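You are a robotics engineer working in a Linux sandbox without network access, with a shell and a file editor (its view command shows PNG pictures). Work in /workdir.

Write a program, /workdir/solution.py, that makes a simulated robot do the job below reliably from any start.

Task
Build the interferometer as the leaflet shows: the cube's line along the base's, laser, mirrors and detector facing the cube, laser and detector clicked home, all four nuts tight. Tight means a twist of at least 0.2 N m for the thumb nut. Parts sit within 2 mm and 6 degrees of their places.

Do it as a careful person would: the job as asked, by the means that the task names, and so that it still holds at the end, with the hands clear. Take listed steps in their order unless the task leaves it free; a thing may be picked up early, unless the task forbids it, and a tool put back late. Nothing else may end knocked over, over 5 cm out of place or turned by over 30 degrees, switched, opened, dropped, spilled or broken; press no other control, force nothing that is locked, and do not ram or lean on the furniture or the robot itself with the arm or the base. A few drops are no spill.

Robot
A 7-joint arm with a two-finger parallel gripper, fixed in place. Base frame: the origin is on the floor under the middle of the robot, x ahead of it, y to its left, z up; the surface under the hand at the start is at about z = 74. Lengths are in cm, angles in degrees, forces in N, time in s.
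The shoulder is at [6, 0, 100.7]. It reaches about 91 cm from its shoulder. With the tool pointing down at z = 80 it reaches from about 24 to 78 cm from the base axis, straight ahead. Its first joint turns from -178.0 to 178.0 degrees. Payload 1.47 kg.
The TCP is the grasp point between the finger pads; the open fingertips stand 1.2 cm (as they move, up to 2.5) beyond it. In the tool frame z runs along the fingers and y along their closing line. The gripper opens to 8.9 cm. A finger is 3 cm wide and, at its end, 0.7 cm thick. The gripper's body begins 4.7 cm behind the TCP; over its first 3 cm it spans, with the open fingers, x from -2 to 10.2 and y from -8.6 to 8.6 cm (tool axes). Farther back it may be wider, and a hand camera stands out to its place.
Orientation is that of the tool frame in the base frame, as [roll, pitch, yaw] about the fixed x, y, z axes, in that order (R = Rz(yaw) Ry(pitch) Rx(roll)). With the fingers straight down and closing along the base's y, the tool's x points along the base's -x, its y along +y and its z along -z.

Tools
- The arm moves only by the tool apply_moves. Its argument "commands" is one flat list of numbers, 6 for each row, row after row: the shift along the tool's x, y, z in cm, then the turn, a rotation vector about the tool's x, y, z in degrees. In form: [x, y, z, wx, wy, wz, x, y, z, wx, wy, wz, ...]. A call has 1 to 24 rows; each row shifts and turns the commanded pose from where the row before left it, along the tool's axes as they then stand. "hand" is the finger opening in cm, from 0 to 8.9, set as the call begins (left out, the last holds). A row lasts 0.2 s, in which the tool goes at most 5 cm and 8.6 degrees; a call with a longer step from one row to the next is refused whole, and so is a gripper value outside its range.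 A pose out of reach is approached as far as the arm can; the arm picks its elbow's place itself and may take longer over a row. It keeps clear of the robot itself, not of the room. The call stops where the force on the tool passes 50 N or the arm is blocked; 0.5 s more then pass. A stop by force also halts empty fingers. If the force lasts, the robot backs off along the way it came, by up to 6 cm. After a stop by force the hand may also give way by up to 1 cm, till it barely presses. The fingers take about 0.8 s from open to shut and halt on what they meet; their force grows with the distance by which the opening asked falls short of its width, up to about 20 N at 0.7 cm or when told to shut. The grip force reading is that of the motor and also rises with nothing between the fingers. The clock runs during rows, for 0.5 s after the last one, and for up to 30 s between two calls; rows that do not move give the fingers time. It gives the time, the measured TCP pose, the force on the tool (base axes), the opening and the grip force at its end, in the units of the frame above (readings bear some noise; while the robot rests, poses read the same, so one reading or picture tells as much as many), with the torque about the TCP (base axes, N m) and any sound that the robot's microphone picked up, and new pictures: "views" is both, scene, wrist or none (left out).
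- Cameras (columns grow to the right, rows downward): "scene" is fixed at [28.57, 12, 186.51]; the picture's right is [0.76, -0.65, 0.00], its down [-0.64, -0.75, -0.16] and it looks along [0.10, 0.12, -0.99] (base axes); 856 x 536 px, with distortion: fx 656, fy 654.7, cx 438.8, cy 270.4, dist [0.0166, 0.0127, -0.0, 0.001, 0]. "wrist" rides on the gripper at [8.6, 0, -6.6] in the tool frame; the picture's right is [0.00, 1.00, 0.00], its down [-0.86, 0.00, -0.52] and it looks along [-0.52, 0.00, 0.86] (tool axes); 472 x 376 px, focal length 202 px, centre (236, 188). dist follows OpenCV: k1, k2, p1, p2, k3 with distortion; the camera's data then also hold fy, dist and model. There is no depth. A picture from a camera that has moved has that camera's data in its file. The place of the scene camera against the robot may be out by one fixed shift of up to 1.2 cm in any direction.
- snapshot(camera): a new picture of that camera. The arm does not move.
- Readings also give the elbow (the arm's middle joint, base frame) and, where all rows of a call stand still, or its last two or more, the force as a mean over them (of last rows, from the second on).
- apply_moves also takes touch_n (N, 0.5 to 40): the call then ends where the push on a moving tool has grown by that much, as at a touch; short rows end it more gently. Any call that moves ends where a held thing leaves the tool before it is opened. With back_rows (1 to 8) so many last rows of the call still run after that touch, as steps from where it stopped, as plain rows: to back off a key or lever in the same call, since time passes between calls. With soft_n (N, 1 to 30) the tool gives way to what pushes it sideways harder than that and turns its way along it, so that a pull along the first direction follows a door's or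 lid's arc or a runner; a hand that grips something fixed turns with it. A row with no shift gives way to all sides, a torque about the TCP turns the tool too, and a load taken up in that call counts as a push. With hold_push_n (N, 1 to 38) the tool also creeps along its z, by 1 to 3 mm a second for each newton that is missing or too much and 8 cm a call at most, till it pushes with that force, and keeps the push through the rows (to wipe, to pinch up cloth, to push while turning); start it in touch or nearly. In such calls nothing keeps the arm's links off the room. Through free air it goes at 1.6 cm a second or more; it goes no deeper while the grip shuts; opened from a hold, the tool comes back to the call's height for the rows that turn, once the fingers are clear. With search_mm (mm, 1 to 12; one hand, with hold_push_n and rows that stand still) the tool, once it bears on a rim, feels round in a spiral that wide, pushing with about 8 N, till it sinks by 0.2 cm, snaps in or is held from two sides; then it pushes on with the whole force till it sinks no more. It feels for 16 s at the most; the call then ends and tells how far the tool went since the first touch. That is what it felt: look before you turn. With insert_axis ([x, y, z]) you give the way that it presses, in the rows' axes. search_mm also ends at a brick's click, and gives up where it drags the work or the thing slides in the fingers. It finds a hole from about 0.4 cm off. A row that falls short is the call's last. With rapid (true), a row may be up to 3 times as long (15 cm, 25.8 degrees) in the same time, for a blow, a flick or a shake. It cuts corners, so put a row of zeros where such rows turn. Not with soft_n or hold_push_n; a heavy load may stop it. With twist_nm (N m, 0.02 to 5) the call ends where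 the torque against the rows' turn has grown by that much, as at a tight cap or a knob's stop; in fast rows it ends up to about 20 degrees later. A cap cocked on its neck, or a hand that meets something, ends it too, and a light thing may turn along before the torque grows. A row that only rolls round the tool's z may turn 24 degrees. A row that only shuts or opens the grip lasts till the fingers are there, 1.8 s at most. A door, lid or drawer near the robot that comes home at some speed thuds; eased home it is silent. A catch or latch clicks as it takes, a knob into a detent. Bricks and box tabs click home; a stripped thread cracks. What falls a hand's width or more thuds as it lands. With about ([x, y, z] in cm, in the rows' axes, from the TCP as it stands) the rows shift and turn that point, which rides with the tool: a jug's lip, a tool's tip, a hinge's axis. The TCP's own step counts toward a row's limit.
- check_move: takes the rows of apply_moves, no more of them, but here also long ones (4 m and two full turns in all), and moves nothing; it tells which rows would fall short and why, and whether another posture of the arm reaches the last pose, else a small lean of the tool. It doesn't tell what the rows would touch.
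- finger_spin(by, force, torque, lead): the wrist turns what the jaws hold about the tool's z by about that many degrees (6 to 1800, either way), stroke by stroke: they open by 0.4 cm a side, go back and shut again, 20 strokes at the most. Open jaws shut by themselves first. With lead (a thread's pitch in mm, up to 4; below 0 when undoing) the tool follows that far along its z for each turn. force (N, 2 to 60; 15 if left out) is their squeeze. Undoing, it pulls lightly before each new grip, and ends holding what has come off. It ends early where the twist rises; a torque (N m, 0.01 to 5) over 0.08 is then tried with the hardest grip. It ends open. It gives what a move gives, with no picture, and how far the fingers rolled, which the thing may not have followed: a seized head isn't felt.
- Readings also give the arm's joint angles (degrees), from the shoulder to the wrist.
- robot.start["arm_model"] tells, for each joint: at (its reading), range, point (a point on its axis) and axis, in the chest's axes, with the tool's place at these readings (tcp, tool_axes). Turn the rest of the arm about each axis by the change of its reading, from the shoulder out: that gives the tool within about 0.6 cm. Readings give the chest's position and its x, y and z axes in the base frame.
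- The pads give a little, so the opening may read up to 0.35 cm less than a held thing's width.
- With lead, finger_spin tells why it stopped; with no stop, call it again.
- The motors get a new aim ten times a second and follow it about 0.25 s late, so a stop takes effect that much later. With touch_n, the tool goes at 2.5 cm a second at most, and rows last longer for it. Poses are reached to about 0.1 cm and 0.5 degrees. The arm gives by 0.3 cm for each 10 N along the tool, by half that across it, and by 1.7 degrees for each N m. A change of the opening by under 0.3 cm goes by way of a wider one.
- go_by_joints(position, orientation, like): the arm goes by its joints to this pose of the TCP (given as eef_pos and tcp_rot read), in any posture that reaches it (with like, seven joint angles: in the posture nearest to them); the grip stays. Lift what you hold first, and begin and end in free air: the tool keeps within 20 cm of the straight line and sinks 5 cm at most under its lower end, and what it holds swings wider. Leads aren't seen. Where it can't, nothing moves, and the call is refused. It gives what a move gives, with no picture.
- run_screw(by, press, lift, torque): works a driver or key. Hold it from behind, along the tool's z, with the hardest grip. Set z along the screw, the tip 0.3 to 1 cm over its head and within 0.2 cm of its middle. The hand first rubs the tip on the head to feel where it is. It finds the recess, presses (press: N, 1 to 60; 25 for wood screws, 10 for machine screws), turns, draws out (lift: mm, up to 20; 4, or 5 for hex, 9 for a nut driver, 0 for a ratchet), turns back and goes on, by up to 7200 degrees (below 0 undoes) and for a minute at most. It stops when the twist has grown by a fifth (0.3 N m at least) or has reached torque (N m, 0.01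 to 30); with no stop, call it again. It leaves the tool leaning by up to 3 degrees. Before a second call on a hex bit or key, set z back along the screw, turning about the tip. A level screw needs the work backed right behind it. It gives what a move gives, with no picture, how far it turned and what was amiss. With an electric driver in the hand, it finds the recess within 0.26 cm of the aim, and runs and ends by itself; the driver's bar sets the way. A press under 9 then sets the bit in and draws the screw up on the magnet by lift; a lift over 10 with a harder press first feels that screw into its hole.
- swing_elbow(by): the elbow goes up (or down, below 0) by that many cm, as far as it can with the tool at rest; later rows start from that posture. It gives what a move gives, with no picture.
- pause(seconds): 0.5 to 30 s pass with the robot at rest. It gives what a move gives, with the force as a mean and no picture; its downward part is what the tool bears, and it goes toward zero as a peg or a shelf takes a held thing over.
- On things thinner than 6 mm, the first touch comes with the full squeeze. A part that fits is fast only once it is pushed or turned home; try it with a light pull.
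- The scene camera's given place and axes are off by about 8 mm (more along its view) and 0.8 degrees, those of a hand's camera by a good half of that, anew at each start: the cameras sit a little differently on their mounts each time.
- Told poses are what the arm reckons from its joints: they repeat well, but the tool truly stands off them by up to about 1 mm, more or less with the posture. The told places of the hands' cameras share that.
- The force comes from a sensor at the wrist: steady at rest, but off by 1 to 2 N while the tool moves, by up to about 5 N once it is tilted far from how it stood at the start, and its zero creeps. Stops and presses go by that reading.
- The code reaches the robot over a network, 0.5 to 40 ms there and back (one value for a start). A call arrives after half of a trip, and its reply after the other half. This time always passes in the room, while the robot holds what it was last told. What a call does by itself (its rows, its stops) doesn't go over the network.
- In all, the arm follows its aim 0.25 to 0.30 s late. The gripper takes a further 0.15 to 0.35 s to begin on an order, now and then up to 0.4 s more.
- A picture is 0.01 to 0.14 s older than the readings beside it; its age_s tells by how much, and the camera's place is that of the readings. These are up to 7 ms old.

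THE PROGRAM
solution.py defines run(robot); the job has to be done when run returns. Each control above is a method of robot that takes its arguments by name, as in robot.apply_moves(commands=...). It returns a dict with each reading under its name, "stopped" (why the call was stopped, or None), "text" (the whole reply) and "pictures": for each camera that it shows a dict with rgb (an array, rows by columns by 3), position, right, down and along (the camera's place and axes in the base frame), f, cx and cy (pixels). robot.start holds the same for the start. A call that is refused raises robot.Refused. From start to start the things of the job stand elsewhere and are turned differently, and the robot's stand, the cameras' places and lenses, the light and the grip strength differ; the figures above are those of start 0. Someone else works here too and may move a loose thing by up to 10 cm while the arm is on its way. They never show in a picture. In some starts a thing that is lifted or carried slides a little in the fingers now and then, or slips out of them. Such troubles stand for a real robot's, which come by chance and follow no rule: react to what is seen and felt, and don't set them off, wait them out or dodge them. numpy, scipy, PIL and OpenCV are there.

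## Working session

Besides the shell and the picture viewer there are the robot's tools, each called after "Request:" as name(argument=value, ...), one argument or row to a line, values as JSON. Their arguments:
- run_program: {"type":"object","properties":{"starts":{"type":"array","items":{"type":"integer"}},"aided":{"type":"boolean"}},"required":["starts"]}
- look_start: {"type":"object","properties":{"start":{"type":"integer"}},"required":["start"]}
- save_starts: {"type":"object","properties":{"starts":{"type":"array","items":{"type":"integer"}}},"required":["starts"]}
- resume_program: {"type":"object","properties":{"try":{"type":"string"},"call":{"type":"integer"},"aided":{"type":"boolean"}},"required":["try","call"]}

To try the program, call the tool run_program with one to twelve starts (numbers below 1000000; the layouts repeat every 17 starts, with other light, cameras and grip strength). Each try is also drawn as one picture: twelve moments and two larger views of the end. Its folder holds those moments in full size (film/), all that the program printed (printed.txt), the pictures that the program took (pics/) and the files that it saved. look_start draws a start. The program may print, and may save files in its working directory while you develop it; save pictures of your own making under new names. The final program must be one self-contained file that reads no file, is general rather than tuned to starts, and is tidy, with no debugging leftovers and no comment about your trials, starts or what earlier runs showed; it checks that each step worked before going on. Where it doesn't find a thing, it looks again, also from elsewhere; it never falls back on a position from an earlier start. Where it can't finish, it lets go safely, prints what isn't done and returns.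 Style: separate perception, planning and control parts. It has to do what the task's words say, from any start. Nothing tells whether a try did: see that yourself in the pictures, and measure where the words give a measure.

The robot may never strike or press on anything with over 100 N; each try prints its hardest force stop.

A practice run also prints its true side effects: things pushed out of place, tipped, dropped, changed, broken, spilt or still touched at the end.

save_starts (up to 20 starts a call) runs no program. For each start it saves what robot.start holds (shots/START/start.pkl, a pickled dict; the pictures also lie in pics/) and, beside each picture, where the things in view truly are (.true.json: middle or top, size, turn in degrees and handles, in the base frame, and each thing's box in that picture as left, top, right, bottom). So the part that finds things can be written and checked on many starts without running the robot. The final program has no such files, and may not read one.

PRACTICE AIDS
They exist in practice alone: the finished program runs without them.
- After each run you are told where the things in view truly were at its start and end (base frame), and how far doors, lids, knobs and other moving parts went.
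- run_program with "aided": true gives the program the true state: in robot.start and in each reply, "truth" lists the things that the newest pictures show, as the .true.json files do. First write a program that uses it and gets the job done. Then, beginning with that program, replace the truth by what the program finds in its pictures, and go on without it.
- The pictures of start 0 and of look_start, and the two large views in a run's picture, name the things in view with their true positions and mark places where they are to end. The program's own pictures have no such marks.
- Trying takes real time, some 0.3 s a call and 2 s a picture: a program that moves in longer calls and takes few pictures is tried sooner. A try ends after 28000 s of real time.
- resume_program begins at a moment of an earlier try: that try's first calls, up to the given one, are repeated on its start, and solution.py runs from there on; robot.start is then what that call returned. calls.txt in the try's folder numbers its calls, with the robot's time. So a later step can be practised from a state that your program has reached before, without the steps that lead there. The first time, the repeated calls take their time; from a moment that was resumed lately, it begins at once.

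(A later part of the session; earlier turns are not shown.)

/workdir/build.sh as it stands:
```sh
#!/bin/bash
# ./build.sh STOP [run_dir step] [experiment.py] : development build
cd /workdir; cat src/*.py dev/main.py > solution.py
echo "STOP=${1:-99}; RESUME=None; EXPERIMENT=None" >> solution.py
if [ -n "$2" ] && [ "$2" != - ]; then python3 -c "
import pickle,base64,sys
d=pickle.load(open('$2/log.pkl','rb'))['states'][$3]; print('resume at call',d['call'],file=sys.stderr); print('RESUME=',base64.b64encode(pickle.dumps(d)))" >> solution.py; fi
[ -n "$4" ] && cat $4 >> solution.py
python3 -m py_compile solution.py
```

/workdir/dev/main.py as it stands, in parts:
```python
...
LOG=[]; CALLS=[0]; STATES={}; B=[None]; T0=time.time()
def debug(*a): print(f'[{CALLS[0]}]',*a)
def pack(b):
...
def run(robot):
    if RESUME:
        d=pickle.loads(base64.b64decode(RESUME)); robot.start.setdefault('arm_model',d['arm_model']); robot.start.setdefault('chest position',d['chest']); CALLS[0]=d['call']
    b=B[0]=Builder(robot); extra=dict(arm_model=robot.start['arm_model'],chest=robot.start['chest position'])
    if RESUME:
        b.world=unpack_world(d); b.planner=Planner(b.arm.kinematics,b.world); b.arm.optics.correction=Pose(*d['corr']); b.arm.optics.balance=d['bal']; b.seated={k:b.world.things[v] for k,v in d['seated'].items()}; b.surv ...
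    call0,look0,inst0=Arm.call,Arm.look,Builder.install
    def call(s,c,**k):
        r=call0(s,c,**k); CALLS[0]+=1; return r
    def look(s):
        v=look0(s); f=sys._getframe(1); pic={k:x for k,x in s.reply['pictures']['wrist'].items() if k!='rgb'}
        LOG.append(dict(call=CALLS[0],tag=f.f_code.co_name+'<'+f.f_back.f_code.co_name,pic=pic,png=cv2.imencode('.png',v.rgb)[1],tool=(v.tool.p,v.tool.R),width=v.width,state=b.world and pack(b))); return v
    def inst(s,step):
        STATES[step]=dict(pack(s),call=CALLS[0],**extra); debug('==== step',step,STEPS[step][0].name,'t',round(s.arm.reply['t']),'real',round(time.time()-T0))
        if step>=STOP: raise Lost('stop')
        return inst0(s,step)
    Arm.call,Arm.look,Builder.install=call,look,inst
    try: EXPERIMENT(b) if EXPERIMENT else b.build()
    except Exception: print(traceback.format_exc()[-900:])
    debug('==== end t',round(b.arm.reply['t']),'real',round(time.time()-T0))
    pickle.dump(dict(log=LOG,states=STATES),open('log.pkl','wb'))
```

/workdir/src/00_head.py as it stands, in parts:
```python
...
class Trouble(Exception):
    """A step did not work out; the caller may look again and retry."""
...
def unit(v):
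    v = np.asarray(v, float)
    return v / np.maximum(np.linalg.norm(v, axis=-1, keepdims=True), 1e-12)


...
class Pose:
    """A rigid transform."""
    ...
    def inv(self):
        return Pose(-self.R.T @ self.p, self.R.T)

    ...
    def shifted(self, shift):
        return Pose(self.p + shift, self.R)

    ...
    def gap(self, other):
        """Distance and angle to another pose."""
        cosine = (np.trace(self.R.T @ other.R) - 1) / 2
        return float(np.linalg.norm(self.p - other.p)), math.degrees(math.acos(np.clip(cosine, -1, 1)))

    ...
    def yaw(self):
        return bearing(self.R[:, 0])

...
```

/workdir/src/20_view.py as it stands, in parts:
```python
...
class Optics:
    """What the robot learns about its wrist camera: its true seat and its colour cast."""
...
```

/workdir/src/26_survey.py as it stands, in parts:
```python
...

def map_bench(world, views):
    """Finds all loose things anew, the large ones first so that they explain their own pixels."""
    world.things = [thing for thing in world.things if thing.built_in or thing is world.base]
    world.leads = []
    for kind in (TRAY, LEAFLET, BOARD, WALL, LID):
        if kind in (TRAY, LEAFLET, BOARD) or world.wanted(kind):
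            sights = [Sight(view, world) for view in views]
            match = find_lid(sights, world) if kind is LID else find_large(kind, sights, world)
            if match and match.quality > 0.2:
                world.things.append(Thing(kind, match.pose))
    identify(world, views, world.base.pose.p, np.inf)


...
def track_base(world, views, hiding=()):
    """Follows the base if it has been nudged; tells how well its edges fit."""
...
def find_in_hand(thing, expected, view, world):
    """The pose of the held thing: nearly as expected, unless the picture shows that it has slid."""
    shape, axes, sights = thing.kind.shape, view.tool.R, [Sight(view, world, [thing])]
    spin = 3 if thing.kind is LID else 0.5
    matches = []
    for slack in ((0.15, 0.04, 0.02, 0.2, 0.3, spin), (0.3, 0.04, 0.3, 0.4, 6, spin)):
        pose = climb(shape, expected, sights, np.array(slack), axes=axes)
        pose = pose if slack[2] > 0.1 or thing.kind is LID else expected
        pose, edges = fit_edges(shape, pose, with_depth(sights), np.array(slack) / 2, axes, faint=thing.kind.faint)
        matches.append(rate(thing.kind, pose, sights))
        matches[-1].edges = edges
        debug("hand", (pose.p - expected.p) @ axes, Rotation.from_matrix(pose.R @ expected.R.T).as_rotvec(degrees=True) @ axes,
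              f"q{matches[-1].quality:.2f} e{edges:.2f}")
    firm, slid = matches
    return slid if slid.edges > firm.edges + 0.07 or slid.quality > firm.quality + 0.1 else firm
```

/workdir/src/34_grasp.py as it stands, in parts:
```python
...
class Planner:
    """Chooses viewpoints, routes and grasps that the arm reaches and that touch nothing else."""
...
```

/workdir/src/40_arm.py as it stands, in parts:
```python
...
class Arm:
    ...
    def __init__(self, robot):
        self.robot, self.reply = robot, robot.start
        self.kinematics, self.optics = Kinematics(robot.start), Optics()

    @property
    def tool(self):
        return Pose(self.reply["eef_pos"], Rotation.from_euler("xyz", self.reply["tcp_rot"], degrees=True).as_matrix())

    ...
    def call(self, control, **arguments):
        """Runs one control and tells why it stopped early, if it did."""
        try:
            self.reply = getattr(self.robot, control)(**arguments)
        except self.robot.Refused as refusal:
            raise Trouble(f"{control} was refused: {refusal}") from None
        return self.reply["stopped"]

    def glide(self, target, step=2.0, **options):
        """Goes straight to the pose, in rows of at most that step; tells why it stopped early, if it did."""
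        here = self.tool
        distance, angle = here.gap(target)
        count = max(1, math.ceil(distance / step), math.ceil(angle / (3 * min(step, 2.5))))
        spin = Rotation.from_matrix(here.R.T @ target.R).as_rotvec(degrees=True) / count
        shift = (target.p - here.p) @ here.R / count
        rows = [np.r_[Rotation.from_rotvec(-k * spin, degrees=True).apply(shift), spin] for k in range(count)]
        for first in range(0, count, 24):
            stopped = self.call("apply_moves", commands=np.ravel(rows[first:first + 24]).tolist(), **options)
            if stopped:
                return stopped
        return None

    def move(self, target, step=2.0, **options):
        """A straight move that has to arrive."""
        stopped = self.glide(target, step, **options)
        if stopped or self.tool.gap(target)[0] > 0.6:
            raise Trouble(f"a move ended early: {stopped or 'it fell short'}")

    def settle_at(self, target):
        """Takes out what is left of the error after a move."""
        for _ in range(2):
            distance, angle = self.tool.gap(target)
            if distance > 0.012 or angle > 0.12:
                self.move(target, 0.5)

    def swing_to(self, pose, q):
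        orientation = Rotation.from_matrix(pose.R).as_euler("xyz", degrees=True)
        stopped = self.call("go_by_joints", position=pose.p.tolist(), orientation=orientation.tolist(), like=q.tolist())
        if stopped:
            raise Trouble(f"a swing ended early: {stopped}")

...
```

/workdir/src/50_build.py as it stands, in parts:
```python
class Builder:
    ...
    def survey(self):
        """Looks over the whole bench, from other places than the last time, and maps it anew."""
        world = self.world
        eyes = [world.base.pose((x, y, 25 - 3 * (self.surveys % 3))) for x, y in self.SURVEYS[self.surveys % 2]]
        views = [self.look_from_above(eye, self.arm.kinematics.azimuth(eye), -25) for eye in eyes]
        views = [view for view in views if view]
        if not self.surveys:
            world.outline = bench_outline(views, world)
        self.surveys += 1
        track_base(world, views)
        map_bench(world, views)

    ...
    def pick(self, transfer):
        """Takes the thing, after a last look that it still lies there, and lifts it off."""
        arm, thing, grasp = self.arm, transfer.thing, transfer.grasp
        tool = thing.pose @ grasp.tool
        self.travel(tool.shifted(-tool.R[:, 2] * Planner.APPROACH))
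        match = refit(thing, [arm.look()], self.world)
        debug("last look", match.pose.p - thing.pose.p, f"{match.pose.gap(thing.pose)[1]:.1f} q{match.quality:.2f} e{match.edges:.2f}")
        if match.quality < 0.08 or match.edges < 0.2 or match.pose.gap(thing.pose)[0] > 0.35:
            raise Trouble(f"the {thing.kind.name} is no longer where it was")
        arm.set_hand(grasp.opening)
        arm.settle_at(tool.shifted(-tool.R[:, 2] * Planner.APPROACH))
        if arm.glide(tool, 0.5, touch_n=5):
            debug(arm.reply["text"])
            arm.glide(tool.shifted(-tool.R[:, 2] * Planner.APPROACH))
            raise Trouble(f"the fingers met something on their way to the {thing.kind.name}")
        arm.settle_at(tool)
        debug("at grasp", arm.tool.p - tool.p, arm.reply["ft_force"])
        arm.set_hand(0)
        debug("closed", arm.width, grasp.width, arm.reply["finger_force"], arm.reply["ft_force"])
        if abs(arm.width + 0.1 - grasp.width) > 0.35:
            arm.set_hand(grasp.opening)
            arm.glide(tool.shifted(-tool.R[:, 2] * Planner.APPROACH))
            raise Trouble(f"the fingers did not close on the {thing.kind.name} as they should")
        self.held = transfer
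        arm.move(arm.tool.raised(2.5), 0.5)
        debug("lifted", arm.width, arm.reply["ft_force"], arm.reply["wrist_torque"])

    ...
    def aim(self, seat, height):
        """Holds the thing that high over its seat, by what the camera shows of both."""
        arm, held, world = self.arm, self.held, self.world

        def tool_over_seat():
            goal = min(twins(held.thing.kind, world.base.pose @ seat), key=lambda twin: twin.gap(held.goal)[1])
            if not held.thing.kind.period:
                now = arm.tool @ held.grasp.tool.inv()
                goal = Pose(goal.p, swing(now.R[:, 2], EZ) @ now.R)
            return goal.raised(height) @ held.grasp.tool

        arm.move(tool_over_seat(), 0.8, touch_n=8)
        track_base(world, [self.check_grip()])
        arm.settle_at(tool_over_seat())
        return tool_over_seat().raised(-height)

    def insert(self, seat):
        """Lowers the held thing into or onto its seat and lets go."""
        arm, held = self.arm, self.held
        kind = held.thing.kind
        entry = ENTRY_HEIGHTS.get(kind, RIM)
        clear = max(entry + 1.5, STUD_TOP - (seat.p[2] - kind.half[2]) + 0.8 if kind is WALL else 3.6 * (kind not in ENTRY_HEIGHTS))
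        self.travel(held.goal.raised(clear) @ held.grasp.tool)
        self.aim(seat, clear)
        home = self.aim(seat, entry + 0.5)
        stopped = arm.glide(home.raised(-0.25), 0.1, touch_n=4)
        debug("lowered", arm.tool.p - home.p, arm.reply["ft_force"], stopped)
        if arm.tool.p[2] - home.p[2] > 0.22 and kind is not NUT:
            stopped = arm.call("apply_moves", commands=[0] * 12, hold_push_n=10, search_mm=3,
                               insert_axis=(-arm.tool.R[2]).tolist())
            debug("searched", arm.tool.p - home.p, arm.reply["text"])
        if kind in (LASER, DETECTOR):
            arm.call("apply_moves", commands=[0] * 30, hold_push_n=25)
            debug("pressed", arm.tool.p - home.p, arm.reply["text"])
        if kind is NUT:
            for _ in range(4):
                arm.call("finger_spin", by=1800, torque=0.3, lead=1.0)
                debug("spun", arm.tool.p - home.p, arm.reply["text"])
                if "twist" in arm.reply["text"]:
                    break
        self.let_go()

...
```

```bash
cd /workdir && cat runs/009_start1/track.txt | sed 's/0\.0,/0,/g; s/-0,/0,/g'
```

```text
[0, 0, 0, 0, 0, 0] 1 -> [0.03, -0.02, 0.04] [0, -0.1, -0.1]
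[0, 0, 0, 0, 0, 0] 5 -> [0, 0, 0.0] [0, 0, 0.0]
[0.03, 0, 0, 0, 0, 0.0] 1 -> [0, 0, 0.0] [0, 0, 0.0]
[0.03, 0, 0, 0, 0, 0.0] 1 -> [0.07, -0.05, -0.0] [0, 0, 0.0]
[0.03, 0, 0, 0, 0, 0.0] 1 -> [-0.01, 0.01, -0.0] [0, 0, 0.0]
[0.03, 0, 0, 0, 0, 0.0] 1 -> [0, -0.01, -0.0] [0, 0, 0.0]
[0.1, 0, 0, 0, 0, 0.0] 1 -> [0.16, 0.03, 0.02] [0, 0, 0.0]
[-0.03, 0, 0, 0, 0, 0.0] 1 -> [-0.02, -0.02, -0.0] [0, 0, 0.0]
[-0.03, 0, 0, 0, 0, 0.0] 1 -> [0.01, 0, 0.0] [0, 0, 0.0]
[-0.03, 0, 0, 0, 0, 0.0] 1 -> [-0.17, -0.04, -0.03] [0, 0, 0.0]
[-0.1, 0, 0, 0, 0, 0.0] 1 -> [-0.02, 0.03, 0.01] [0, 0, 0.0]
[-0.1, 0, 0, 0, 0, 0.0] 1 -> [-0.11, -0.05, -0.01] [0, 0, 0.0]
[1.0, 0, 0, 0, 0, 0.0] 1 -> [1.0, 0.07, -0.02] [0, 0, 0.0]
[0, 0, 0, 0, 0, 0.0] 1 -> [-0.02, -0.01, 0.05] [0, 0, 0.0]
[-1.0, 0, 0, 0, 0, 0.0] 1 -> [-0.99, -0.04, 0.04] [0, 0, 0.0]
[0, 0, 0, 0, 0, 0.0] 1 -> [0.04, 0.01, -0.01] [0, 0, 0.0]
[0, 0.03, 0, 0, 0, 0.0] 1 -> [-0.01, 0, -0.0] [0, 0, 0.0]
[0, 0.03, 0, 0, 0, 0.0] 1 -> [0.01, 0, 0.0] [0, 0, 0.0]
[0, 0.03, 0, 0, 0, 0.0] 1 -> [-0.04, 0.18, -0.03] [0, 0, 0.0]
[0, 0.03, 0, 0, 0, 0.0] 1 -> [0, -0.01, -0.0] [0, 0, 0.0]
[0, 0.1, 0, 0, 0, 0.0] 1 -> [0.05, 0.08, 0.02] [0, 0, 0.0]
[0, -0.03, 0, 0, 0, 0.0] 1 -> [-0.01, -0.01, -0.0] [0, 0, 0.0]
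[0, -0.03, 0, 0, 0, 0.0] 1 -> [-0.05, -0.09, 0.01] [0, 0, 0.0]
[0, -0.03, 0, 0, 0, 0.0] 1 -> [0.01, 0.01, 0.0] [0, 0, 0.0]
[0, -0.1, 0, 0, 0, 0.0] 1 -> [0.02, -0.16, 0.02] [0, 0, 0.0]
[0, -0.1, 0, 0, 0, 0.0] 1 -> [0.01, 0, 0.0] [0, 0, 0.0]
[0, 1.0, 0, 0, 0, 0.0] 1 -> [-0.02, 0.99, -0.04] [0, 0, 0.0]
[0, 0, 0, 0, 0, 0.0] 1 -> [-0.01, 0, 0.02] [0, 0, 0.0]
[0, -1.0, 0, 0, 0, 0.0] 1 -> [0.04, -0.99, 0.01] [-0.1, 0, -0.0]
[0, 0, 0, 0, 0, 0.0] 1 -> [-0.06, -0.07, 0.01] [0.1, 0, 0.0]
[0, 0, 0.03, 0, 0, 0.0] 1 -> [0.01, 0, 0.0] [0, 0, 0.0]
[0, 0, 0.03, 0, 0, 0.0] 1 -> [0, 0, 0.0] [0, 0, 0.0]
[0, 0, 0.03, 0, 0, 0.0] 1 -> [0, 0, 0.1] [0, 0, 0.0]
[0, 0, 0.03, 0, 0, 0.0] 1 -> [0.01, 0, -0.01] [0, 0, 0.0]
[0, 0, 0.1, 0, 0, 0.0] 1 -> [-0.02, 0, 0.1] [0, 0, 0.0]
[0, 0, -0.03, 0, 0, 0.0] 1 -> [0.01, 0, -0.02] [0, 0, 0.0]
[0, 0, -0.03, 0, 0, 0.0] 1 -> [-0.02, -0.02, -0.11] [0, 0, 0.0]
[0, 0, -0.03, 0, 0, 0.0] 1 -> [0, 0, 0.01] [0, 0, 0.0]
[0, 0, -0.1, 0, 0, 0.0] 1 -> [0, 0.02, -0.12] [0, 0, 0.0]
[0, 0, -0.1, 0, 0, 0.0] 1 -> [0.03, 0, -0.09] [0, 0, 0.0]
[0, 0, 1.0, 0, 0, 0.0] 1 -> [0.03, -0.02, 0.98] [0, 0, 0.0]
[0, 0, 0, 0, 0, 0.0] 1 -> [-0.05, 0.03, 0.02] [0, 0, 0.0]
[0, 0, -1.0, 0, 0, 0.0] 1 -> [-0.04, 0, -0.99] [0, 0, 0.0]
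[0, 0, 0, 0, 0, 0.0] 1 -> [0.04, -0.01, -0.04] [0, 0, 0.0]
[0, 0, 0, 0, 0, 0.3] 1 -> [0, 0.01, 0.01] [0, 0, 0.5]
[0, 0, 0, 0, 0, 0.3] 1 -> [0, 0, 0.0] [0, 0, 0.0]
[0, 0, 0, 0, 0, 0.3] 1 -> [0, 0, 0.0] [0, 0, 0.5]
[0, 0, 0, 0, 0, -0.3] 1 -> [0, 0, 0.0] [0, 0, 0.0]
[0, 0, 0, 0, 0, -0.3] 1 -> [0, 0, 0.0] [0, 0, -0.5]
[0, 0, 0, 0, 0, -0.3] 1 -> [0, 0, 0.0] [0, 0, -0.5]
[0, 0, 0, 0, 0.3, 0.0] 1 -> [0, 0, 0.0] [0, 0, 0.0]
[0, 0, 0, 0, 0.3, 0.0] 1 -> [-0.01, 0.01, -0.01] [0.2, 0.4, 0.0]
[0, 0, 0, 0, 0.3, 0.0] 1 -> [0, 0, 0.01] [0, 0, 0.0]
[0, 0, 0, 0, -0.3, 0.0] 1 -> [0, 0, -0.01] [0, 0, 0.0]
[0, 0, 0, 0, -0.3, 0.0] 1 -> [0, 0, 0.0] [0, 0, 0.0]
[0, 0, 0, 0, -0.3, 0.0] 1 -> [0.01, -0.01, 0.01] [-0.3, -0.4, -0.0]
[0, 0, 4.0, 0, 0, 0.0] 8 -> [0.03, -0.04, 4.05] [0, 0, 0.0]
[0, 0, 0, 0, 0, 0] 1 -> [-0.01, 0, 0.01] [0, 0, 0.0]
[0, 0, 0, 0, 0, 0] 3 -> [0, 0.01, 0.01] [0, 0, 0.0]
[0, 0, -4.0, 0, 0, 0.0] 8 -> [0.01, 0.01, -4.05] [0.1, 0, 0.0]
[0, 0, 0, 0, 0, 0] 1 -> [-0.01, 0, 0.04] [0, 0, 0.0]
[0, 0, 4.0, 0, 0, 0.0] 8 -> [-0.01, -0.01, 3.99] [-0.1, 0, -0.0]
[0, 0, 0, 0, 0, 0] 1 -> [0.01, -0.01, 0.02] [0, 0, 0.0]
[0, 0, 0, 0, 0, 0] 3 -> [0, 0, -0.01] [0, 0, 0.0]
[0, 0, -4.0, 0, 0, 0.0] 8 -> [0.01, 0, -3.99] [0.1, 0, 0.0]
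[0, 0, 0, 0, 0, 0] 1 -> [0.01, 0, -0.01] [0, 0, 0.0]
```

```bash
cd /workdir && grep ' match ' runs/008_start1/printed.txt | cut -c1-150 | grep -v '^\[\(171\|214\)\]' | head -70; grep 'match mirror' runs/008_start1/printed.txt | grep '^\[\(171\|214\)\]' | cut -c1-150; sed -n 122,135p runs/008_start1/calls.txt
```

```text
[40] match cartridge [-21.97  29.31  -0.7 ] t90 q0.60 e0.50 w19.47 ['sleeve 13.65', 'cube 11.63'] False
[40] match laser [-15.2   14.21  -0.5 ] t180 q0.78 e0.46 w13.90 ['nut 7.33', 'wave plate 4.59', 'cartridge 2.52', 'detector 2.17', 'detector 2.13', 'f
[40] match sleeve [ 46.93 -18.88   0.  ] t0 q0.81 e0.58 w7.39 ['cartridge 2.53', 'cube 1.33'] False
[40] match aperture [-19.93   8.48  -0.4 ] t180 q0.82 e0.46 w7.19 ['lens 1.38'] False
[40] match cube [-30.46 -20.55  -0.7 ] t0 q0.75 e0.46 w6.92 ['cartridge 3.84', 'sleeve 2.78'] False
[40] match nut [ 32.15 -20.9   -0.55] t90 q0.84 e0.37 w6.21 ['laser 3.06', 'cartridge 1.66', 'wave plate 1.47', 'detector 1.28'] False
[40] match lens [-49.42   2.96  -0.4 ] t180 q0.64 e0.43 w5.42 [] False
[40] match nut [ 16.99 -14.89  -0.15] t90 q0.86 e0.37 w5.27 ['laser 3.53', 'cartridge 1.16', 'wave plate 0.91'] False
[40] match nut [  5.18 -14.64  -0.55] t90 q0.83 e0.33 w5.10 ['laser 2.78', 'cartridge 1.57', 'wave plate 1.01', 'detector 0.91'] False
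[40] match sleeve [-6.88 14.79  0.  ] t0 q0.82 e0.40 w5.01 ['cartridge 2.29', 'cube 1.22'] False
[40] match nut [ 24.16 -13.04  -0.15] t90 q0.80 e0.31 w4.90 ['laser 2.90', 'wave plate 0.93', 'cartridge 0.46'] False
[40] match sleeve [ 26.31 -21.47   0.  ] t0 q0.66 e0.43 w4.76 ['cartridge 2.27', 'cube 1.08'] False
[40] match cartridge [-10.27 -18.77  -0.5 ] t180 q0.62 e0.81 w4.68 ['cartridge 4.59', 'sleeve 2.31', 'cube 2.31', 'nut 1.22', 'wave plate 0.53', 'filt
[40] match detector [-15.58   4.18  -0.4 ] t0 q0.44 e0.44 w4.01 [] False
[40] match mirror [-36.98 -20.11  -0.4 ] t0 q0.35 e0.43 w3.93 ['sleeve 2.02', 'cartridge 1.51', 'cube 1.03', 'detector 0.52'] False
[40] match sleeve [26.79 -8.44  0.4 ] t0 q0.42 e0.40 w3.12 ['cartridge 0.47'] False
[40] match wave plate [-15.8   -1.24  -0.4 ] t180 q0.44 e0.43 w3.05 ['nut 1.83', 'detector 1.82'] False
[40] match filter [-46.69  -3.33  -0.6 ] t90 q0.30 e0.42 w1.99 [] False
[46] match cube [-30.42 -20.53  -0.68] t0 q0.84 e0.69 w6.74 [] False
[84] match mirror [-43.37 -21.15  -0.38] t0 q0.32 e0.48 w3.58 [] False
[90] match mirror [-43.33 -21.17  -0.4 ] t0 q0.48 e0.63 w4.59 ['sleeve 0.78', 'detector 0.43', 'cartridge 0.41'] False
[96] match mirror [-43.35 -21.23  -0.37] t0 q0.44 e0.56 w3.96 [] False
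[129] match cartridge [ 2.61 -0.28  1.42] t90 q0.43 e0.34 w2.74 ['sleeve 1.83'] True
[135] match cartridge [ 2.66 -0.01  1.3 ] t180 q0.55 e0.45 w3.35 ['sleeve 1.65', 'mirror 0.74'] True
[135] match sleeve [ 6.57 -2.81  0.8 ] t90 q0.08 e0.20 w0.37 ['cartridge 0.30'] False
[135] match sleeve [5.58 3.95 0.8 ] t90 q0.08 e0.20 w0.36 ['cartridge 0.25'] False
[135] match sleeve [-5.01 -2.42  0.8 ] t90 q0.04 e0.20 w0.24 [] False
[135] match sleeve [ 8.27 -6.14  0.2 ] t90 q0.05 e0.12 w0.20 [] False
[135] match sleeve [8.13 5.8  0.2 ] t90 q0.03 e0.07 w0.14 [] False
[141] match cartridge [ 2.23 -0.03  1.6 ] t99 q0.42 e0.34 w2.27 ['sleeve 1.47'] True
[141] match cartridge [5.88 3.39 1.1 ] t90 q0.04 e0.19 w0.18 [] False
[177] match laser [-15.23  14.28  -0.51] t0 q0.92 e0.46 w8.81 ['nut 3.50'] False
[185] match cartridge [-10.36 -18.52  -0.57] t4 q0.98 e0.48 w6.80 [] False
[191] match filter [-46.74  -2.87  -0.44] t0 q0.63 e0.56 w3.24 [] False
[220] match mirror [-19.46 -10.82   0.38] t0 q0.23 e0.49 w1.91 [] False
[214] match mirror [-19.22 -10.87   0.4 ] t0 q0.32 e0.42 w3.44 [] False
122 215.6 s apply_moves
123 216.6 s go_by_joints
124 218.1 s apply_moves
125 218.9 s apply_moves
126 221.6 s go_by_joints
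127 222.4 s apply_moves
128 226.1 s go_by_joints
129 226.9 s apply_moves
130 228.8 s go_by_joints
131 229.5 s apply_moves
132 233.2 s go_by_joints
133 234.0 s apply_moves
134 236.8 s go_by_joints
135 237.5 s apply_moves
```

```bash
cd /workdir
python3 - <<'EOF'
import re
p='/workdir/dev/main.py'; s=open(p).read()
s=s.replace("r=call0(s,c,**k); CALLS[0]+=1; return r","""r=call0(s,c,**k); CALLS[0]+=1; f=sys._getframe(1); names=[]
        while f and len(names)<3 and f.f_code.co_name!='inst': names.append(f.f_code.co_name); f=f.f_back
        q=s.reply; e=s.aim.inv()@s.tool; kk={a:x for a,x in k.items() if a not in('commands','position','orientation','like')}
        extra_text=' | '.join(l for l in q['text'].split('\\n') if not l.startswith(('t:','eef_pos','tcp_rot','ft_force','wrist_t','width','finger_f','joint','elbow','chest','mean force','pic','wrist')) and l.strip())
        print(CALLS[0],'<'.join(names),kk or '',len(k.get('commands',()))//6,q['eef_pos'],'e',(s.tool.p-s.aim.p).round(2).tolist(),Rotation.from_matrix(e.R).as_rotvec(degrees=True).round(1).tolist(),'F',q.get('mean force',q['ft_force']),q['wrist_torque'],'w',q['width'],extra_text[:400],file=TRACE); return r""")
s=s.replace("def debug(*a): print(f'[{CALLS[0]}]',*a)","TRACE=open('trace.txt','w')\ndef debug(*a):\n    print('   #',*a,file=TRACE)\n    if a[0]=='====' or str(a[0]).startswith(('====','!')): print(f'[{CALLS[0]}]',*a)")
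s=s.replace("open('log.pkl','wb'))","open('log.pkl','wb')); TRACE.close()")
s=s.replace("print(traceback.format_exc()[-900:])","print(traceback.format_exc()[-300:]); print(traceback.format_exc(),file=TRACE)")
open(p,'w').write(s)

p='/workdir/src/40_arm.py'; s=open(p).read()
a=s.index("    def glide("); b=s.index("    def swing_to(")
s=s[:a]+'''    def glide(self, target, step=2.0, **options):
        """Goes straight to the pose, in rows of at most that step; tells why it stopped early, if it did."""
        while True:
            distance, angle = self.aim.gap(target)
            count = max(1, math.ceil(distance / step - 1e-6), math.ceil(angle / (3 * min(step, 2.5)) - 1e-6))
            spin = Rotation.from_matrix(self.aim.R.T @ target.R).as_rotvec(degrees=True) / count
            shift = (target.p - self.aim.p) @ self.aim.R / count
            rows = [np.r_[Rotation.from_rotvec(-k * spin, degrees=True).apply(shift), spin] for k in range(min(count, 24))]
            begin = self.aim
            self.aim = begin @ Pose(len(rows) * shift, Rotation.from_rotvec(len(rows) * spin, degrees=True).as_matrix())
            stopped = self.call("apply_moves", commands=np.ravel(rows).tolist(), **options)
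            if stopped:
                way = unit(self.aim.p - begin.p)
                self.aim = Pose(begin.p + way * (way @ (self.tool.p - begin.p)), self.aim.R if angle < 1 else self.tool.R)
            if stopped or count <= 24:
                return stopped

    def move(self, target, step=2.0, **options):
        """A straight move that has to arrive."""
        stopped = self.glide(target, step, **options)
        if not stopped and self.tool.gap(target)[0] > 0.25:
            self.aim = self.tool
            stopped = self.glide(target, step, **options)
        if stopped or self.tool.gap(target)[0] > 0.6:
            raise Trouble(f"a move ended early: {stopped or 'it fell short'}")

'''+s[b:]
s=s.replace('''        stopped = self.call("go_by_joints"''','''        self.aim = pose
        stopped = self.call("go_by_joints"''')
s=s.replace('''        if stopped:
            raise Trouble(f"a swing''','''        if stopped:
            self.aim = self.tool
            raise Trouble(f"a swing''')
s=s.replace("Optics()\n","Optics()\n        self.aim = self.tool        # the pose that the arm was last told to take\n",1)
open(p,'w').write(s)

p='/workdir/src/50_build.py'; s=open(p).read()
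s=s.replace("        arm.settle_at(tool.shifted(-tool.R[:, 2] * Planner.APPROACH))\n","").replace("        arm.settle_at(tool)\n","")
s=s.replace("        arm.settle_at(tool_over_seat())\n","        arm.move(tool_over_seat(), 0.8)\n")
s=s.replace("        track_base(world, views)\n        map_bench","        map_bench")
s=s.replace('debug("searched", arm.tool.p - home.p, arm.reply["text"])','debug("searched", arm.tool.p - home.p)').replace('debug("pressed", arm.tool.p - home.p, arm.reply["text"])','debug("pressed", arm.tool.p - home.p)').replace('debug("spun", arm.tool.p - home.p, arm.reply["text"])','debug("spun", arm.tool.p - home.p)')
s=s.replace('''            arm.call("apply_moves", commands=[0] * 30, hold_push_n=25)
''','''            for push in (8, 14, 20, 26):
                arm.call("apply_moves", commands=[0] * 30, hold_push_n=push)
''')
open(p,'w').write(s)
p='/workdir/src/26_survey.py'; s=open(p).read()
s=s.replace("    return slid if slid.edges > firm.edges + 0.07 or slid.quality > firm.quality + 0.1 else firm","    return firm")
open(p,'w').write(s)
EOF
./build.sh 20 runs/008_start1 1
```

```text
resume at call 76
```

Request:
resume_program(
  try="runs/008_start1",
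  call=76,
)

```text
start 1: the program ran to its end; ended at 1119 s after 509 calls; force stops 0; side effects: none; picture: runs/010_start1/film.png
truly, at the start (base frame, cm): beam splitter cube middle [18.2, 40.0, 75.1], turned 178.0 degrees; aperture slide middle [46.1, 53.1, 75.4], turned -173.0 degrees; lens slide middle [21.4, 69.9, 75.4], turned 177.0 degrees; mirror mount middle [32.6, 38.7, 76.2], turned -137.0 degrees; mirror mount middle [13.7, 44.7, 75.4], turned -126.0 degrees; wave plate slide middle [42.1, 43.3, 75.4], turned -127.0 degrees; filter slide middle [18.9, 63.6, 75.4], turned 153.0 degrees; drying cartridge middle [33.8, 27.0, 75.3], turned 10.0 degrees; housing wall middle [40.5, 66.2, 75.8], turned -125.0 degrees; clear lid middle [80.2, 15.6, 75.3], turned -49.0 degrees; corner sleeve middle [59.8, 48.3, 75.8], turned 160.0 degrees; corner sleeve middle [57.7, -0.9, 75.8], turned 31.0 degrees; corner sleeve middle [73.9, -13.6, 75.8], turned -40.0 degrees; corner sleeve middle [67.1, 7.9, 76.2], turned -176.0 degrees; laser module middle [53.4, 53.7, 75.3], turned 138.0 degrees; detector module middle [46.1, 47.0, 75.4], turned 0.0 degrees
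truly, at the end (base frame, cm): beam splitter cube middle [55.9, 31.0, 76.9], turned 135.0 degrees; aperture slide middle [51.2, 35.7, 77.2], turned -45.0 degrees; lens slide middle [53.1, 33.9, 77.2], turned 135.0 degrees; mirror mount middle [60.2, 35.3, 77.2], turned 45.0 degrees; mirror mount middle [59.5, 27.5, 77.2], turned -45.0 degrees; wave plate slide middle [58.1, 33.2, 77.2], turned -136.0 degrees; filter slide middle [53.6, 28.7, 77.2], turned -135.0 degrees; drying cartridge middle [53.5, 40.1, 77.1], turned 177.0 degrees; housing wall middle [40.5, 66.2, 75.8], turned -125.0 degrees; clear lid middle [80.2, 15.6, 75.3], turned -49.0 degrees; corner sleeve middle [41.3, 35.4, 77.2], turned 17.0 degrees; corner sleeve middle [57.7, -0.9, 75.8], turned 31.0 degrees; corner sleeve middle [41.3, 24.1, 75.8], turned -167.0 degrees; corner sleeve middle [67.1, 7.9, 76.2], turned -176.0 degrees; laser module middle [49.0, 38.0, 77.1], turned -45.0 degrees; detector module middle [51.8, 26.9, 77.2], turned -45.0 degrees
[76] ==== step 1 mirror t 126 real 0
[122] ==== step 2 mirror t 208 real 82
The mirror is not where it was thought to be; looking over the bench again.
[200] ==== step 3 detector t 349 real 217
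[241] ==== step 4 laser t 414 real 257
[279] ==== step 5 lens t 481 real 301
[309] ==== step 6 aperture t 531 real 327
[343] ==== step 7 cartridge t 607 real 375
[376] ==== step 8 filter t 666 real 415
[408] ==== step 9 wave plate t 721 real 451
[438] ==== step 10 sleeve t 767 real 482
Trying again: a move ended early: it fell short.
e "solution.py", line 1978, in build
    self.install(step)
    ~~~~~~~~~~~~^^^^^^
  File "solution.py", line 2015, in inst
    return inst0(s,step)
  File "solution.py", line 1970, in install
    raise Lost(f"the {kind.name} could not be built in")
<run_path>.Lost: the sleeve could not be built in

[585] ==== end t 1119 real 782
```

```bash
cd /workdir && awk '/==== step 3/,/==== step 5/' runs/010_start1/trace.txt | cut -c1-330 | grep -v 'swing_to\|look<look_round'
```

```text
   # ==== step 3 detector t 349 real 217
201 glide<move<travel  1 [60.04, 35.14, 83.91] e [-0.04, -0.03, -0.09] [-0.0, -0.1, 0.0] F [-0.3, -0.1, -0.7] [0.03, -0.06, -0.01] w 8.77 
203 glide<move<travel  3 [46.13, 46.68, 80.87] e [-0.02, 0.01, 0.07] [0.1, -0.0, -0.2] F [-0.1, -0.2, -0.2] [0.03, -0.03, -0.01] w 8.8 
207 glide<move<travel  2 [46.16, 46.67, 84.06] e [-0.02, 0.01, 0.06] [-0.0, -0.0, 0.0] F [-0.7, 0.3, 0.0] [-0.05, -0.12, 0.0] w 8.8 
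209 glide<move<travel  3 [46.18, 46.65, 80.83] e [0.03, -0.02, 0.03] [-0.1, -0.1, -0.2] F [-0.6, 0.0, -0.2] [-0.01, -0.1, 0.0] w 8.8 
   # match aperture [-19.98   8.55  -0.4 ] t0 q0.94 e0.49 w5.98 [] False
   # match wave plate [-15.91  -1.26  -0.39] t0 q0.66 e0.54 w3.83 [] False
   # match detector [-15.54   4.12  -0.42] t0 q0.62 e0.49 w3.97 [] False
   # plan detector True lean 0 w0.8/1.8 m1.40 [0.   0.   1.93]
211 glide<move<travel  2 [46.1, 46.67, 83.97] e [-0.06, 0.03, -0.03] [0.0, -0.0, -0.0] F [-1.1, -0.2, -0.2] [0.04, -0.15, -0.01] w 8.8 
213 glide<move<travel  2 [46.2, 46.86, 81.35] e [0.04, -0.01, 0.05] [-0.0, -0.2, -0.1] F [-0.4, -0.2, 0.1] [0.04, -0.07, -0.01] w 8.8 
214 look<look<pick {'views': 'wrist'} 1 [46.21, 46.88, 81.33] e [0.05, 0.01, 0.03] [0.0, -0.1, 0.0] F [-0.32, -0.16, -0.19] [0.02, -0.09, -0.01] w 8.8 
   # last look [-0.03  0.05 -0.  ] 0.6 q0.57 e0.69
215 set_hand<pick<install {'hand': 1.8} 1 [46.21, 46.88, 81.33] e [0.05, 0.01, 0.03] [0.0, -0.1, -0.1] F [-0.37, -0.13, -0.16] [0.02, -0.07, -0.01] w 1.76 
216 glide<pick<install {'touch_n': 5} 8 [46.19, 46.88, 77.34] e [0.03, 0.01, 0.04] [0.1, -0.1, -0.1] F [-0.6, 0.0, -0.3] [-0.01, -0.1, -0.01] w 1.76 
   # at grasp [0.03 0.01 0.04] [-0.6, 0.0, -0.3]
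217 set_hand<pick<install {'hand': 0.0} 1 [46.19, 46.88, 77.33] e [0.03, 0.01, 0.03] [0.1, -0.1, 0.0] F [-0.42, -0.13, -0.16] [0.0, -0.08, -0.01] w 0.99 
   # closed 0.99 0.8 28.0 [-0.4, 0.0, -0.2]
218 glide<move<pick  6 [46.15, 46.82, 79.86] e [-0.04, -0.06, 0.03] [-0.1, -0.0, -0.1] F [-0.2, -0.4, -0.7] [0.05, -0.04, -0.01] w 0.99 
   # lifted 0.99 [-0.2, -0.4, -0.7] [0.05, -0.04, -0.01]
219 glide<move<travel  3 [46.14, 46.8, 84.07] e [-0.01, -0.02, 0.07] [0.1, 0.0, 0.0] F [-0.8, 0.1, -0.4] [-0.02, -0.13, -0.01] w 0.99 
221 glide<move<travel {'touch_n': 12} 1 [51.71, 26.85, 82.72] e [0.02, 0.0, -0.0] [-0.2, -0.1, 0.2] F [-0.8, 0.1, -0.2] [-0.02, -0.12, -0.01] w 0.99 
222 glide<move<aim {'touch_n': 8} 1 [51.72, 26.86, 82.75] e [0.03, 0.01, 0.03] [-0.2, -0.1, 0.2] F [-0.54, -0.06, -0.37] [0.02, -0.04, -0.01] w 0.99 
223 look<look<check_grip {'views': 'wrist'} 1 [51.72, 26.86, 82.75] e [0.03, 0.01, 0.03] [-0.2, -0.1, 0.2] F [-0.54, -0.07, -0.33] [0.03, -0.07, -0.01] w 0.99 
   # hand [-0.03  0.04 -0.  ] [0.01 0.01 0.06] q0.02 e0.50
   # hand [-0.17  0.1   0.42] [0.03 8.49 0.7 ] q0.14 e0.52
   # base [0.08 0.04 0.  ] -0.14 e0.70
224 glide<move<aim  1 [51.87, 26.86, 82.76] e [0.06, 0.03, 0.04] [-0.2, -0.1, 0.1] F [-0.6, -0.3, -0.3] [0.04, -0.12, -0.01] w 0.99 
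225 glide<move<aim {'touch_n': 8} 4 [51.86, 26.82, 80.12] e [0.05, -0.01, -0.0] [-0.2, -0.1, 0.1] F [-0.4, 0.1, -0.3] [0.0, -0.07, -0.01] w 0.99 
226 look<look<check_grip {'views': 'wrist'} 1 [51.85, 26.82, 80.13] e [0.04, -0.01, 0.01] [-0.2, -0.1, 0.1] F [-0.48, -0.09, -0.33] [0.02, -0.12, 0.0] w 0.99 
   # hand [-0.06  0.01 -0.  ] [0.   0.01 0.03] q0.05 e0.49
   # hand [-0.05  0.04  0.58] [ 0.05 14.57 -0.02] q0.11 e0.53
   # base [0.01 0.03 0.  ] -0.14 e0.62
227 glide<move<aim  1 [51.86, 26.82, 80.13] e [-0.0, 0.01, 0.01] [-0.2, -0.1, 0.0] F [-0.6, 0.1, -0.3] [-0.01, -0.11, -0.01] w 0.99 
228 glide<insert<install {'touch_n': 4} 13 [51.83, 26.82, 79.12] e [-0.03, 0.01, 0.25] [-0.2, -0.1, 0.0] F [-0.5, 0.3, -1.1] [0.01, -0.05, 0.0] w 0.99 heard: snap | stopped in row 13: the force on the tool changed by as much as was asked; the commanded pose now lies on the row's line, as far along as the tool got
   # lowered [-0.03  0.01 -0.  ] [-0.5, 0.3, -1.1] stopped in row 13: the force on the tool changed by as much as was asked; the commanded pose now lies on the row's line, as far along as the tool got
229 insert<install {'hold_push_n': 8} 5 [51.84, 26.83, 79.12] e [-0.02, 0.02, 0.0] [-0.3, -0.1, 0.0] F [-4.61, -2.2, 7.47] [-0.06, 0.05, -0.01] w 0.99 
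230 insert<install {'hold_push_n': 14} 5 [51.84, 26.83, 79.12] e [-0.02, 0.02, 0.0] [-0.3, -0.1, 0.0] F [-7.29, -3.8, 13.41] [-0.12, 0.19, -0.01] w 0.99 
231 insert<install {'hold_push_n': 20} 5 [51.84, 26.83, 79.12] e [-0.02, 0.02, 0.0] [-0.3, -0.1, 0.0] F [-10.09, -5.5, 19.36] [-0.15, 0.24, -0.01] w 0.99 
232 insert<install {'hold_push_n': 26} 5 [51.84, 26.83, 79.12] e [-0.02, 0.02, 0.0] [-0.2, -0.1, 0.0] F [-12.82, -7.12, 25.09] [-0.14, 0.25, 0.0] w 0.99 
   # pressed [-0.02  0.02 -0.  ]
233 set_hand<let_go<insert {'hand': 1.5} 1 [51.83, 26.82, 79.12] e [-0.03, 0.01, 0.0] [-0.2, -0.1, 0.0] F [-0.53, -0.06, -0.13] [0.0, -0.1, -0.01] w 1.47 
234 glide<move<let_go  5 [51.86, 26.85, 79.64] e [0.02, 0.03, -1.48] [0.0, -0.0, -0.0] F [-0.1, -0.4, -0.1] [0.05, -0.04, -0.02] w 1.47 
235 glide<move<let_go  3 [51.81, 26.82, 81.16] e [-0.03, -0.0, 0.04] [0.0, 0.0, 0.0] F [-0.5, 0.1, -0.3] [-0.01, -0.09, -0.02] w 1.47 
236 glide<move<let_go  2 [51.85, 26.87, 83.21] e [0.03, 0.05, 0.05] [0.0, 0.0, 0.0] F [-0.3, -0.1, -0.4] [0.01, -0.06, -0.02] w 1.47 
238 set_hand<look_round<is_seated {'hand': 8.8} 1 [51.76, 26.81, 82.72] e [-0.01, -0.03, 0.02] [-0.1, -0.1, 0.0] F [-0.45, 0.04, -0.22] [0.0, -0.09, 0.0] w 8.77 
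   # base [ 0.   -0.03  0.  ] 0.12 e0.56
   # seated? [ 0.07 -0.03 -0.02] 3.1 t3.0 q0.54 e0.71
   # ==== step 4 laser t 414 real 257
242 glide<move<travel  1 [51.76, 26.79, 84.01] e [-0.03, -0.03, 0.01] [0.0, -0.0, -0.0] F [-0.4, 0.3, 0.0] [-0.04, -0.08, -0.01] w 8.77 
244 glide<move<travel  3 [53.47, 53.64, 80.84] e [0.03, -0.06, 0.04] [0.1, 0.0, 0.2] F [-0.6, 0.2, 0.0] [-0.02, -0.11, -0.01] w 8.77 
   # match laser [-15.43  14.02  -0.53] t0 q0.93 e0.49 w9.15 ['nut 3.55'] False
   # plan laser True lean 0 w2.0/3.0 m2.00 [-0.    0.    2.05]
251 look<look<pick {'views': 'wrist'} 1 [53.46, 53.69, 81.35] e [0.04, -0.02, 0.03] [-0.1, -0.1, -0.1] F [-0.39, 0.24, -0.13] [0.0, -0.08, -0.01] w 8.77 
   # last look [ 0.01 -0.04 -0.  ] 0.5 q0.97 e0.56
252 set_hand<pick<install {'hand': 3.0} 1 [53.46, 53.69, 81.35] e [0.04, -0.02, 0.03] [-0.1, -0.1, -0.1] F [-0.38, 0.21, -0.13] [-0.04, -0.06, -0.02] w 3.04 
253 glide<pick<install {'touch_n': 5} 8 [53.45, 53.69, 77.35] e [0.03, -0.02, 0.03] [-0.0, -0.1, -0.1] F [-0.2, 0.3, 0.1] [-0.03, -0.06, 0.0] w 3.04 
   # at grasp [ 0.03 -0.02  0.03] [-0.2, 0.3, 0.1]
254 set_hand<pick<install {'hand': 0.0} 1 [53.46, 53.71, 77.37] e [0.04, 0.0, 0.05] [-0.1, -0.1, -0.1] F [-0.41, 0.07, 0.32] [0.03, -0.11, -0.01] w 2.0 
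   # closed 2.0 2.0 27.7 [-0.5, -0.1, 0.6]
255 glide<move<pick  6 [53.47, 53.72, 79.93] e [0.01, 0.01, 0.06] [-0.0, -0.0, -0.0] F [-0.6, 0.2, -0.9] [-0.02, -0.12, -0.01] w 2.0 
   # lifted 2.0 [-0.6, 0.2, -0.9] [-0.02, -0.12, -0.01]
256 glide<move<travel  4 [53.42, 53.77, 85.99] e [-0.05, 0.05, -0.01] [-0.0, 0.1, 0.0] F [-0.2, 0.2, -0.5] [-0.03, -0.07, 0.0] w 2.0 
258 glide<move<travel {'touch_n': 12} 3 [49.2, 38.02, 82.78] e [0.02, 0.01, 0.03] [0.1, 0.1, -0.2] F [-0.3, 0.1, -0.4] [-0.01, -0.07, 0.0] w 2.0 
259 glide<move<aim {'touch_n': 8} 1 [49.2, 38.02, 82.78] e [0.02, 0.01, 0.03] [0.1, 0.1, -0.2] F [-0.47, 0.25, -0.58] [-0.05, -0.07, 0.0] w 2.0 
260 look<look<check_grip {'views': 'wrist'} 1 [49.2, 38.02, 82.78] e [0.02, 0.01, 0.03] [0.1, 0.1, -0.2] F [-0.47, 0.26, -0.59] [-0.02, -0.06, -0.01] w 2.0 
   # hand [ 0.03 -0.05  0.  ] [-0.02  0.01 -0.06] q0.57 e0.53
   # hand [-0.13 -0.06  0.2 ] [-0.27 -0.78 -0.31] q0.61 e0.64
   # base [-0.05 -0.06  0.  ] 0.13 e0.67
261 glide<move<aim  1 [49.06, 37.99, 82.73] e [0.03, 0.0, -0.02] [-0.0, 0.1, -0.2] F [-0.3, 0.3, -0.9] [-0.03, -0.08, -0.01] w 2.0 
262 glide<move<aim {'touch_n': 8} 4 [49.05, 37.97, 80.16] e [0.02, -0.02, 0.01] [0.1, 0.1, -0.2] F [-0.7, 0.2, -0.6] [-0.02, -0.13, 0.0] w 2.0 
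263 look<look<check_grip {'views': 'wrist'} 1 [49.06, 37.97, 80.19] e [0.03, -0.02, 0.04] [0.1, 0.1, -0.2] F [-0.48, 0.19, -0.68] [-0.02, -0.14, 0.0] w 2.0 
   # hand [-0.01 -0.01  0.  ] [-0.    0.02  0.02] q0.64 e0.58
   # hand [-0.1  -0.02  0.09] [ 0.14 -1.68 -0.34] q0.64 e0.59
   # base [ 0. -0.  0.] -0.06 e0.53
264 glide<move<aim  1 [49.06, 37.97, 80.19] e [0.03, -0.01, 0.04] [0.1, 0.1, -0.2] F [-0.4, 0.1, -0.7] [-0.01, -0.08, -0.01] w 2.0 
265 glide<insert<install {'touch_n': 4} 13 [49.0, 38.01, 79.47] e [-0.03, 0.03, 0.57] [-0.0, 0.1, -0.2] F [-0.6, 0.4, -0.4] [0.0, -0.07, 0.0] w 2.0 stopped in row 10: the force on the tool changed by as much as was asked; the commanded pose now lies on the row's line, as far along as the tool got
   # lowered [-0.03  0.03  0.32] [-0.6, 0.4, -0.4] stopped in row 10: the force on the tool changed by as much as was asked; the commanded pose now lies on the row's line, as far along as the tool got
266 insert<install {'hold_push_n': 10, 'search_mm': 3, 'insert_axis': [-0.001745328365898309, -1.2240642527361345e-16, 0.9999984769132877]} 2 [49.0, 38.01, 79.17] e [-0.03, 0.03, -0.3] [-0.2, 0.0, -0.2] F [-2.83, -1.51, 5.56] [-0.09, 0.01, 0.0] w 2.0 the tool went since the first touch: [-0.02, 0.01, -0.08] | heard: snap | stopp
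   # searched [-0.03  0.03  0.02]
267 insert<install {'hold_push_n': 8} 5 [49.0, 38.01, 79.17] e [-0.03, 0.03, -0.3] [-0.2, 0.0, -0.2] F [-3.06, -1.97, 6.74] [-0.13, 0.01, 0.0] w 2.0 
268 insert<install {'hold_push_n': 14} 5 [49.01, 38.01, 79.17] e [-0.02, 0.03, -0.3] [-0.1, 0.1, -0.2] F [-5.6, -4.26, 12.52] [-0.17, 0.06, 0.0] w 2.0 
269 insert<install {'hold_push_n': 20} 5 [49.01, 38.02, 79.17] e [-0.02, 0.04, -0.3] [-0.1, 0.1, -0.2] F [-8.35, -6.66, 18.39] [-0.22, 0.13, 0.0] w 2.0 
270 insert<install {'hold_push_n': 26} 5 [48.99, 38.01, 78.89] e [-0.04, 0.03, -0.58] [-0.0, 0.1, -0.2] F [-10.59, -8.74, 22.89] [-0.21, 0.13, 0.0] w 2.0 
   # pressed [-0.04  0.03 -0.26]
271 set_hand<let_go<insert {'hand': 2.7} 1 [48.98, 38.01, 78.89] e [-0.05, 0.03, -0.58] [-0.1, 0.1, -0.2] F [-0.55, -0.05, 0.14] [-0.02, -0.05, -0.01] w 2.72 
272 glide<move<let_go  3 [48.9, 38.09, 78.98] e [-0.08, 0.08, -1.91] [0.0, 0.0, 0.0] F [-0.4, 0.0, 0.0] [0.0, -0.09, 0.0] w 2.72 
273 glide<move<let_go  4 [49.02, 38.03, 80.94] e [0.04, 0.02, 0.05] [0.0, 0.0, 0.0] F [-0.4, 0.0, -0.1] [0.01, -0.08, -0.01] w 2.72 
274 glide<move<let_go  2 [49.14, 38.01, 82.98] e [0.12, -0.02, 0.04] [0.1, 0.0, 0.0] F [-0.2, 0.1, -0.3] [-0.02, -0.05, -0.01] w 2.72 
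276 set_hand<look_round<is_seated {'hand': 8.8} 1 [49.11, 38.02, 82.6] e [0.02, 0.02, 0.0] [-0.1, -0.0, 0.1] F [-0.34, 0.24, -0.11] [-0.01, -0.1, -0.01] w 8.77 
   # base [ 0.01 -0.01  0.  ] -0.01 e0.51
   # seated? [ 0.05  0.   -0.02] 0.4 t0.0 q0.89 e0.59
   # ==== step 5 lens t 481 real 301
```

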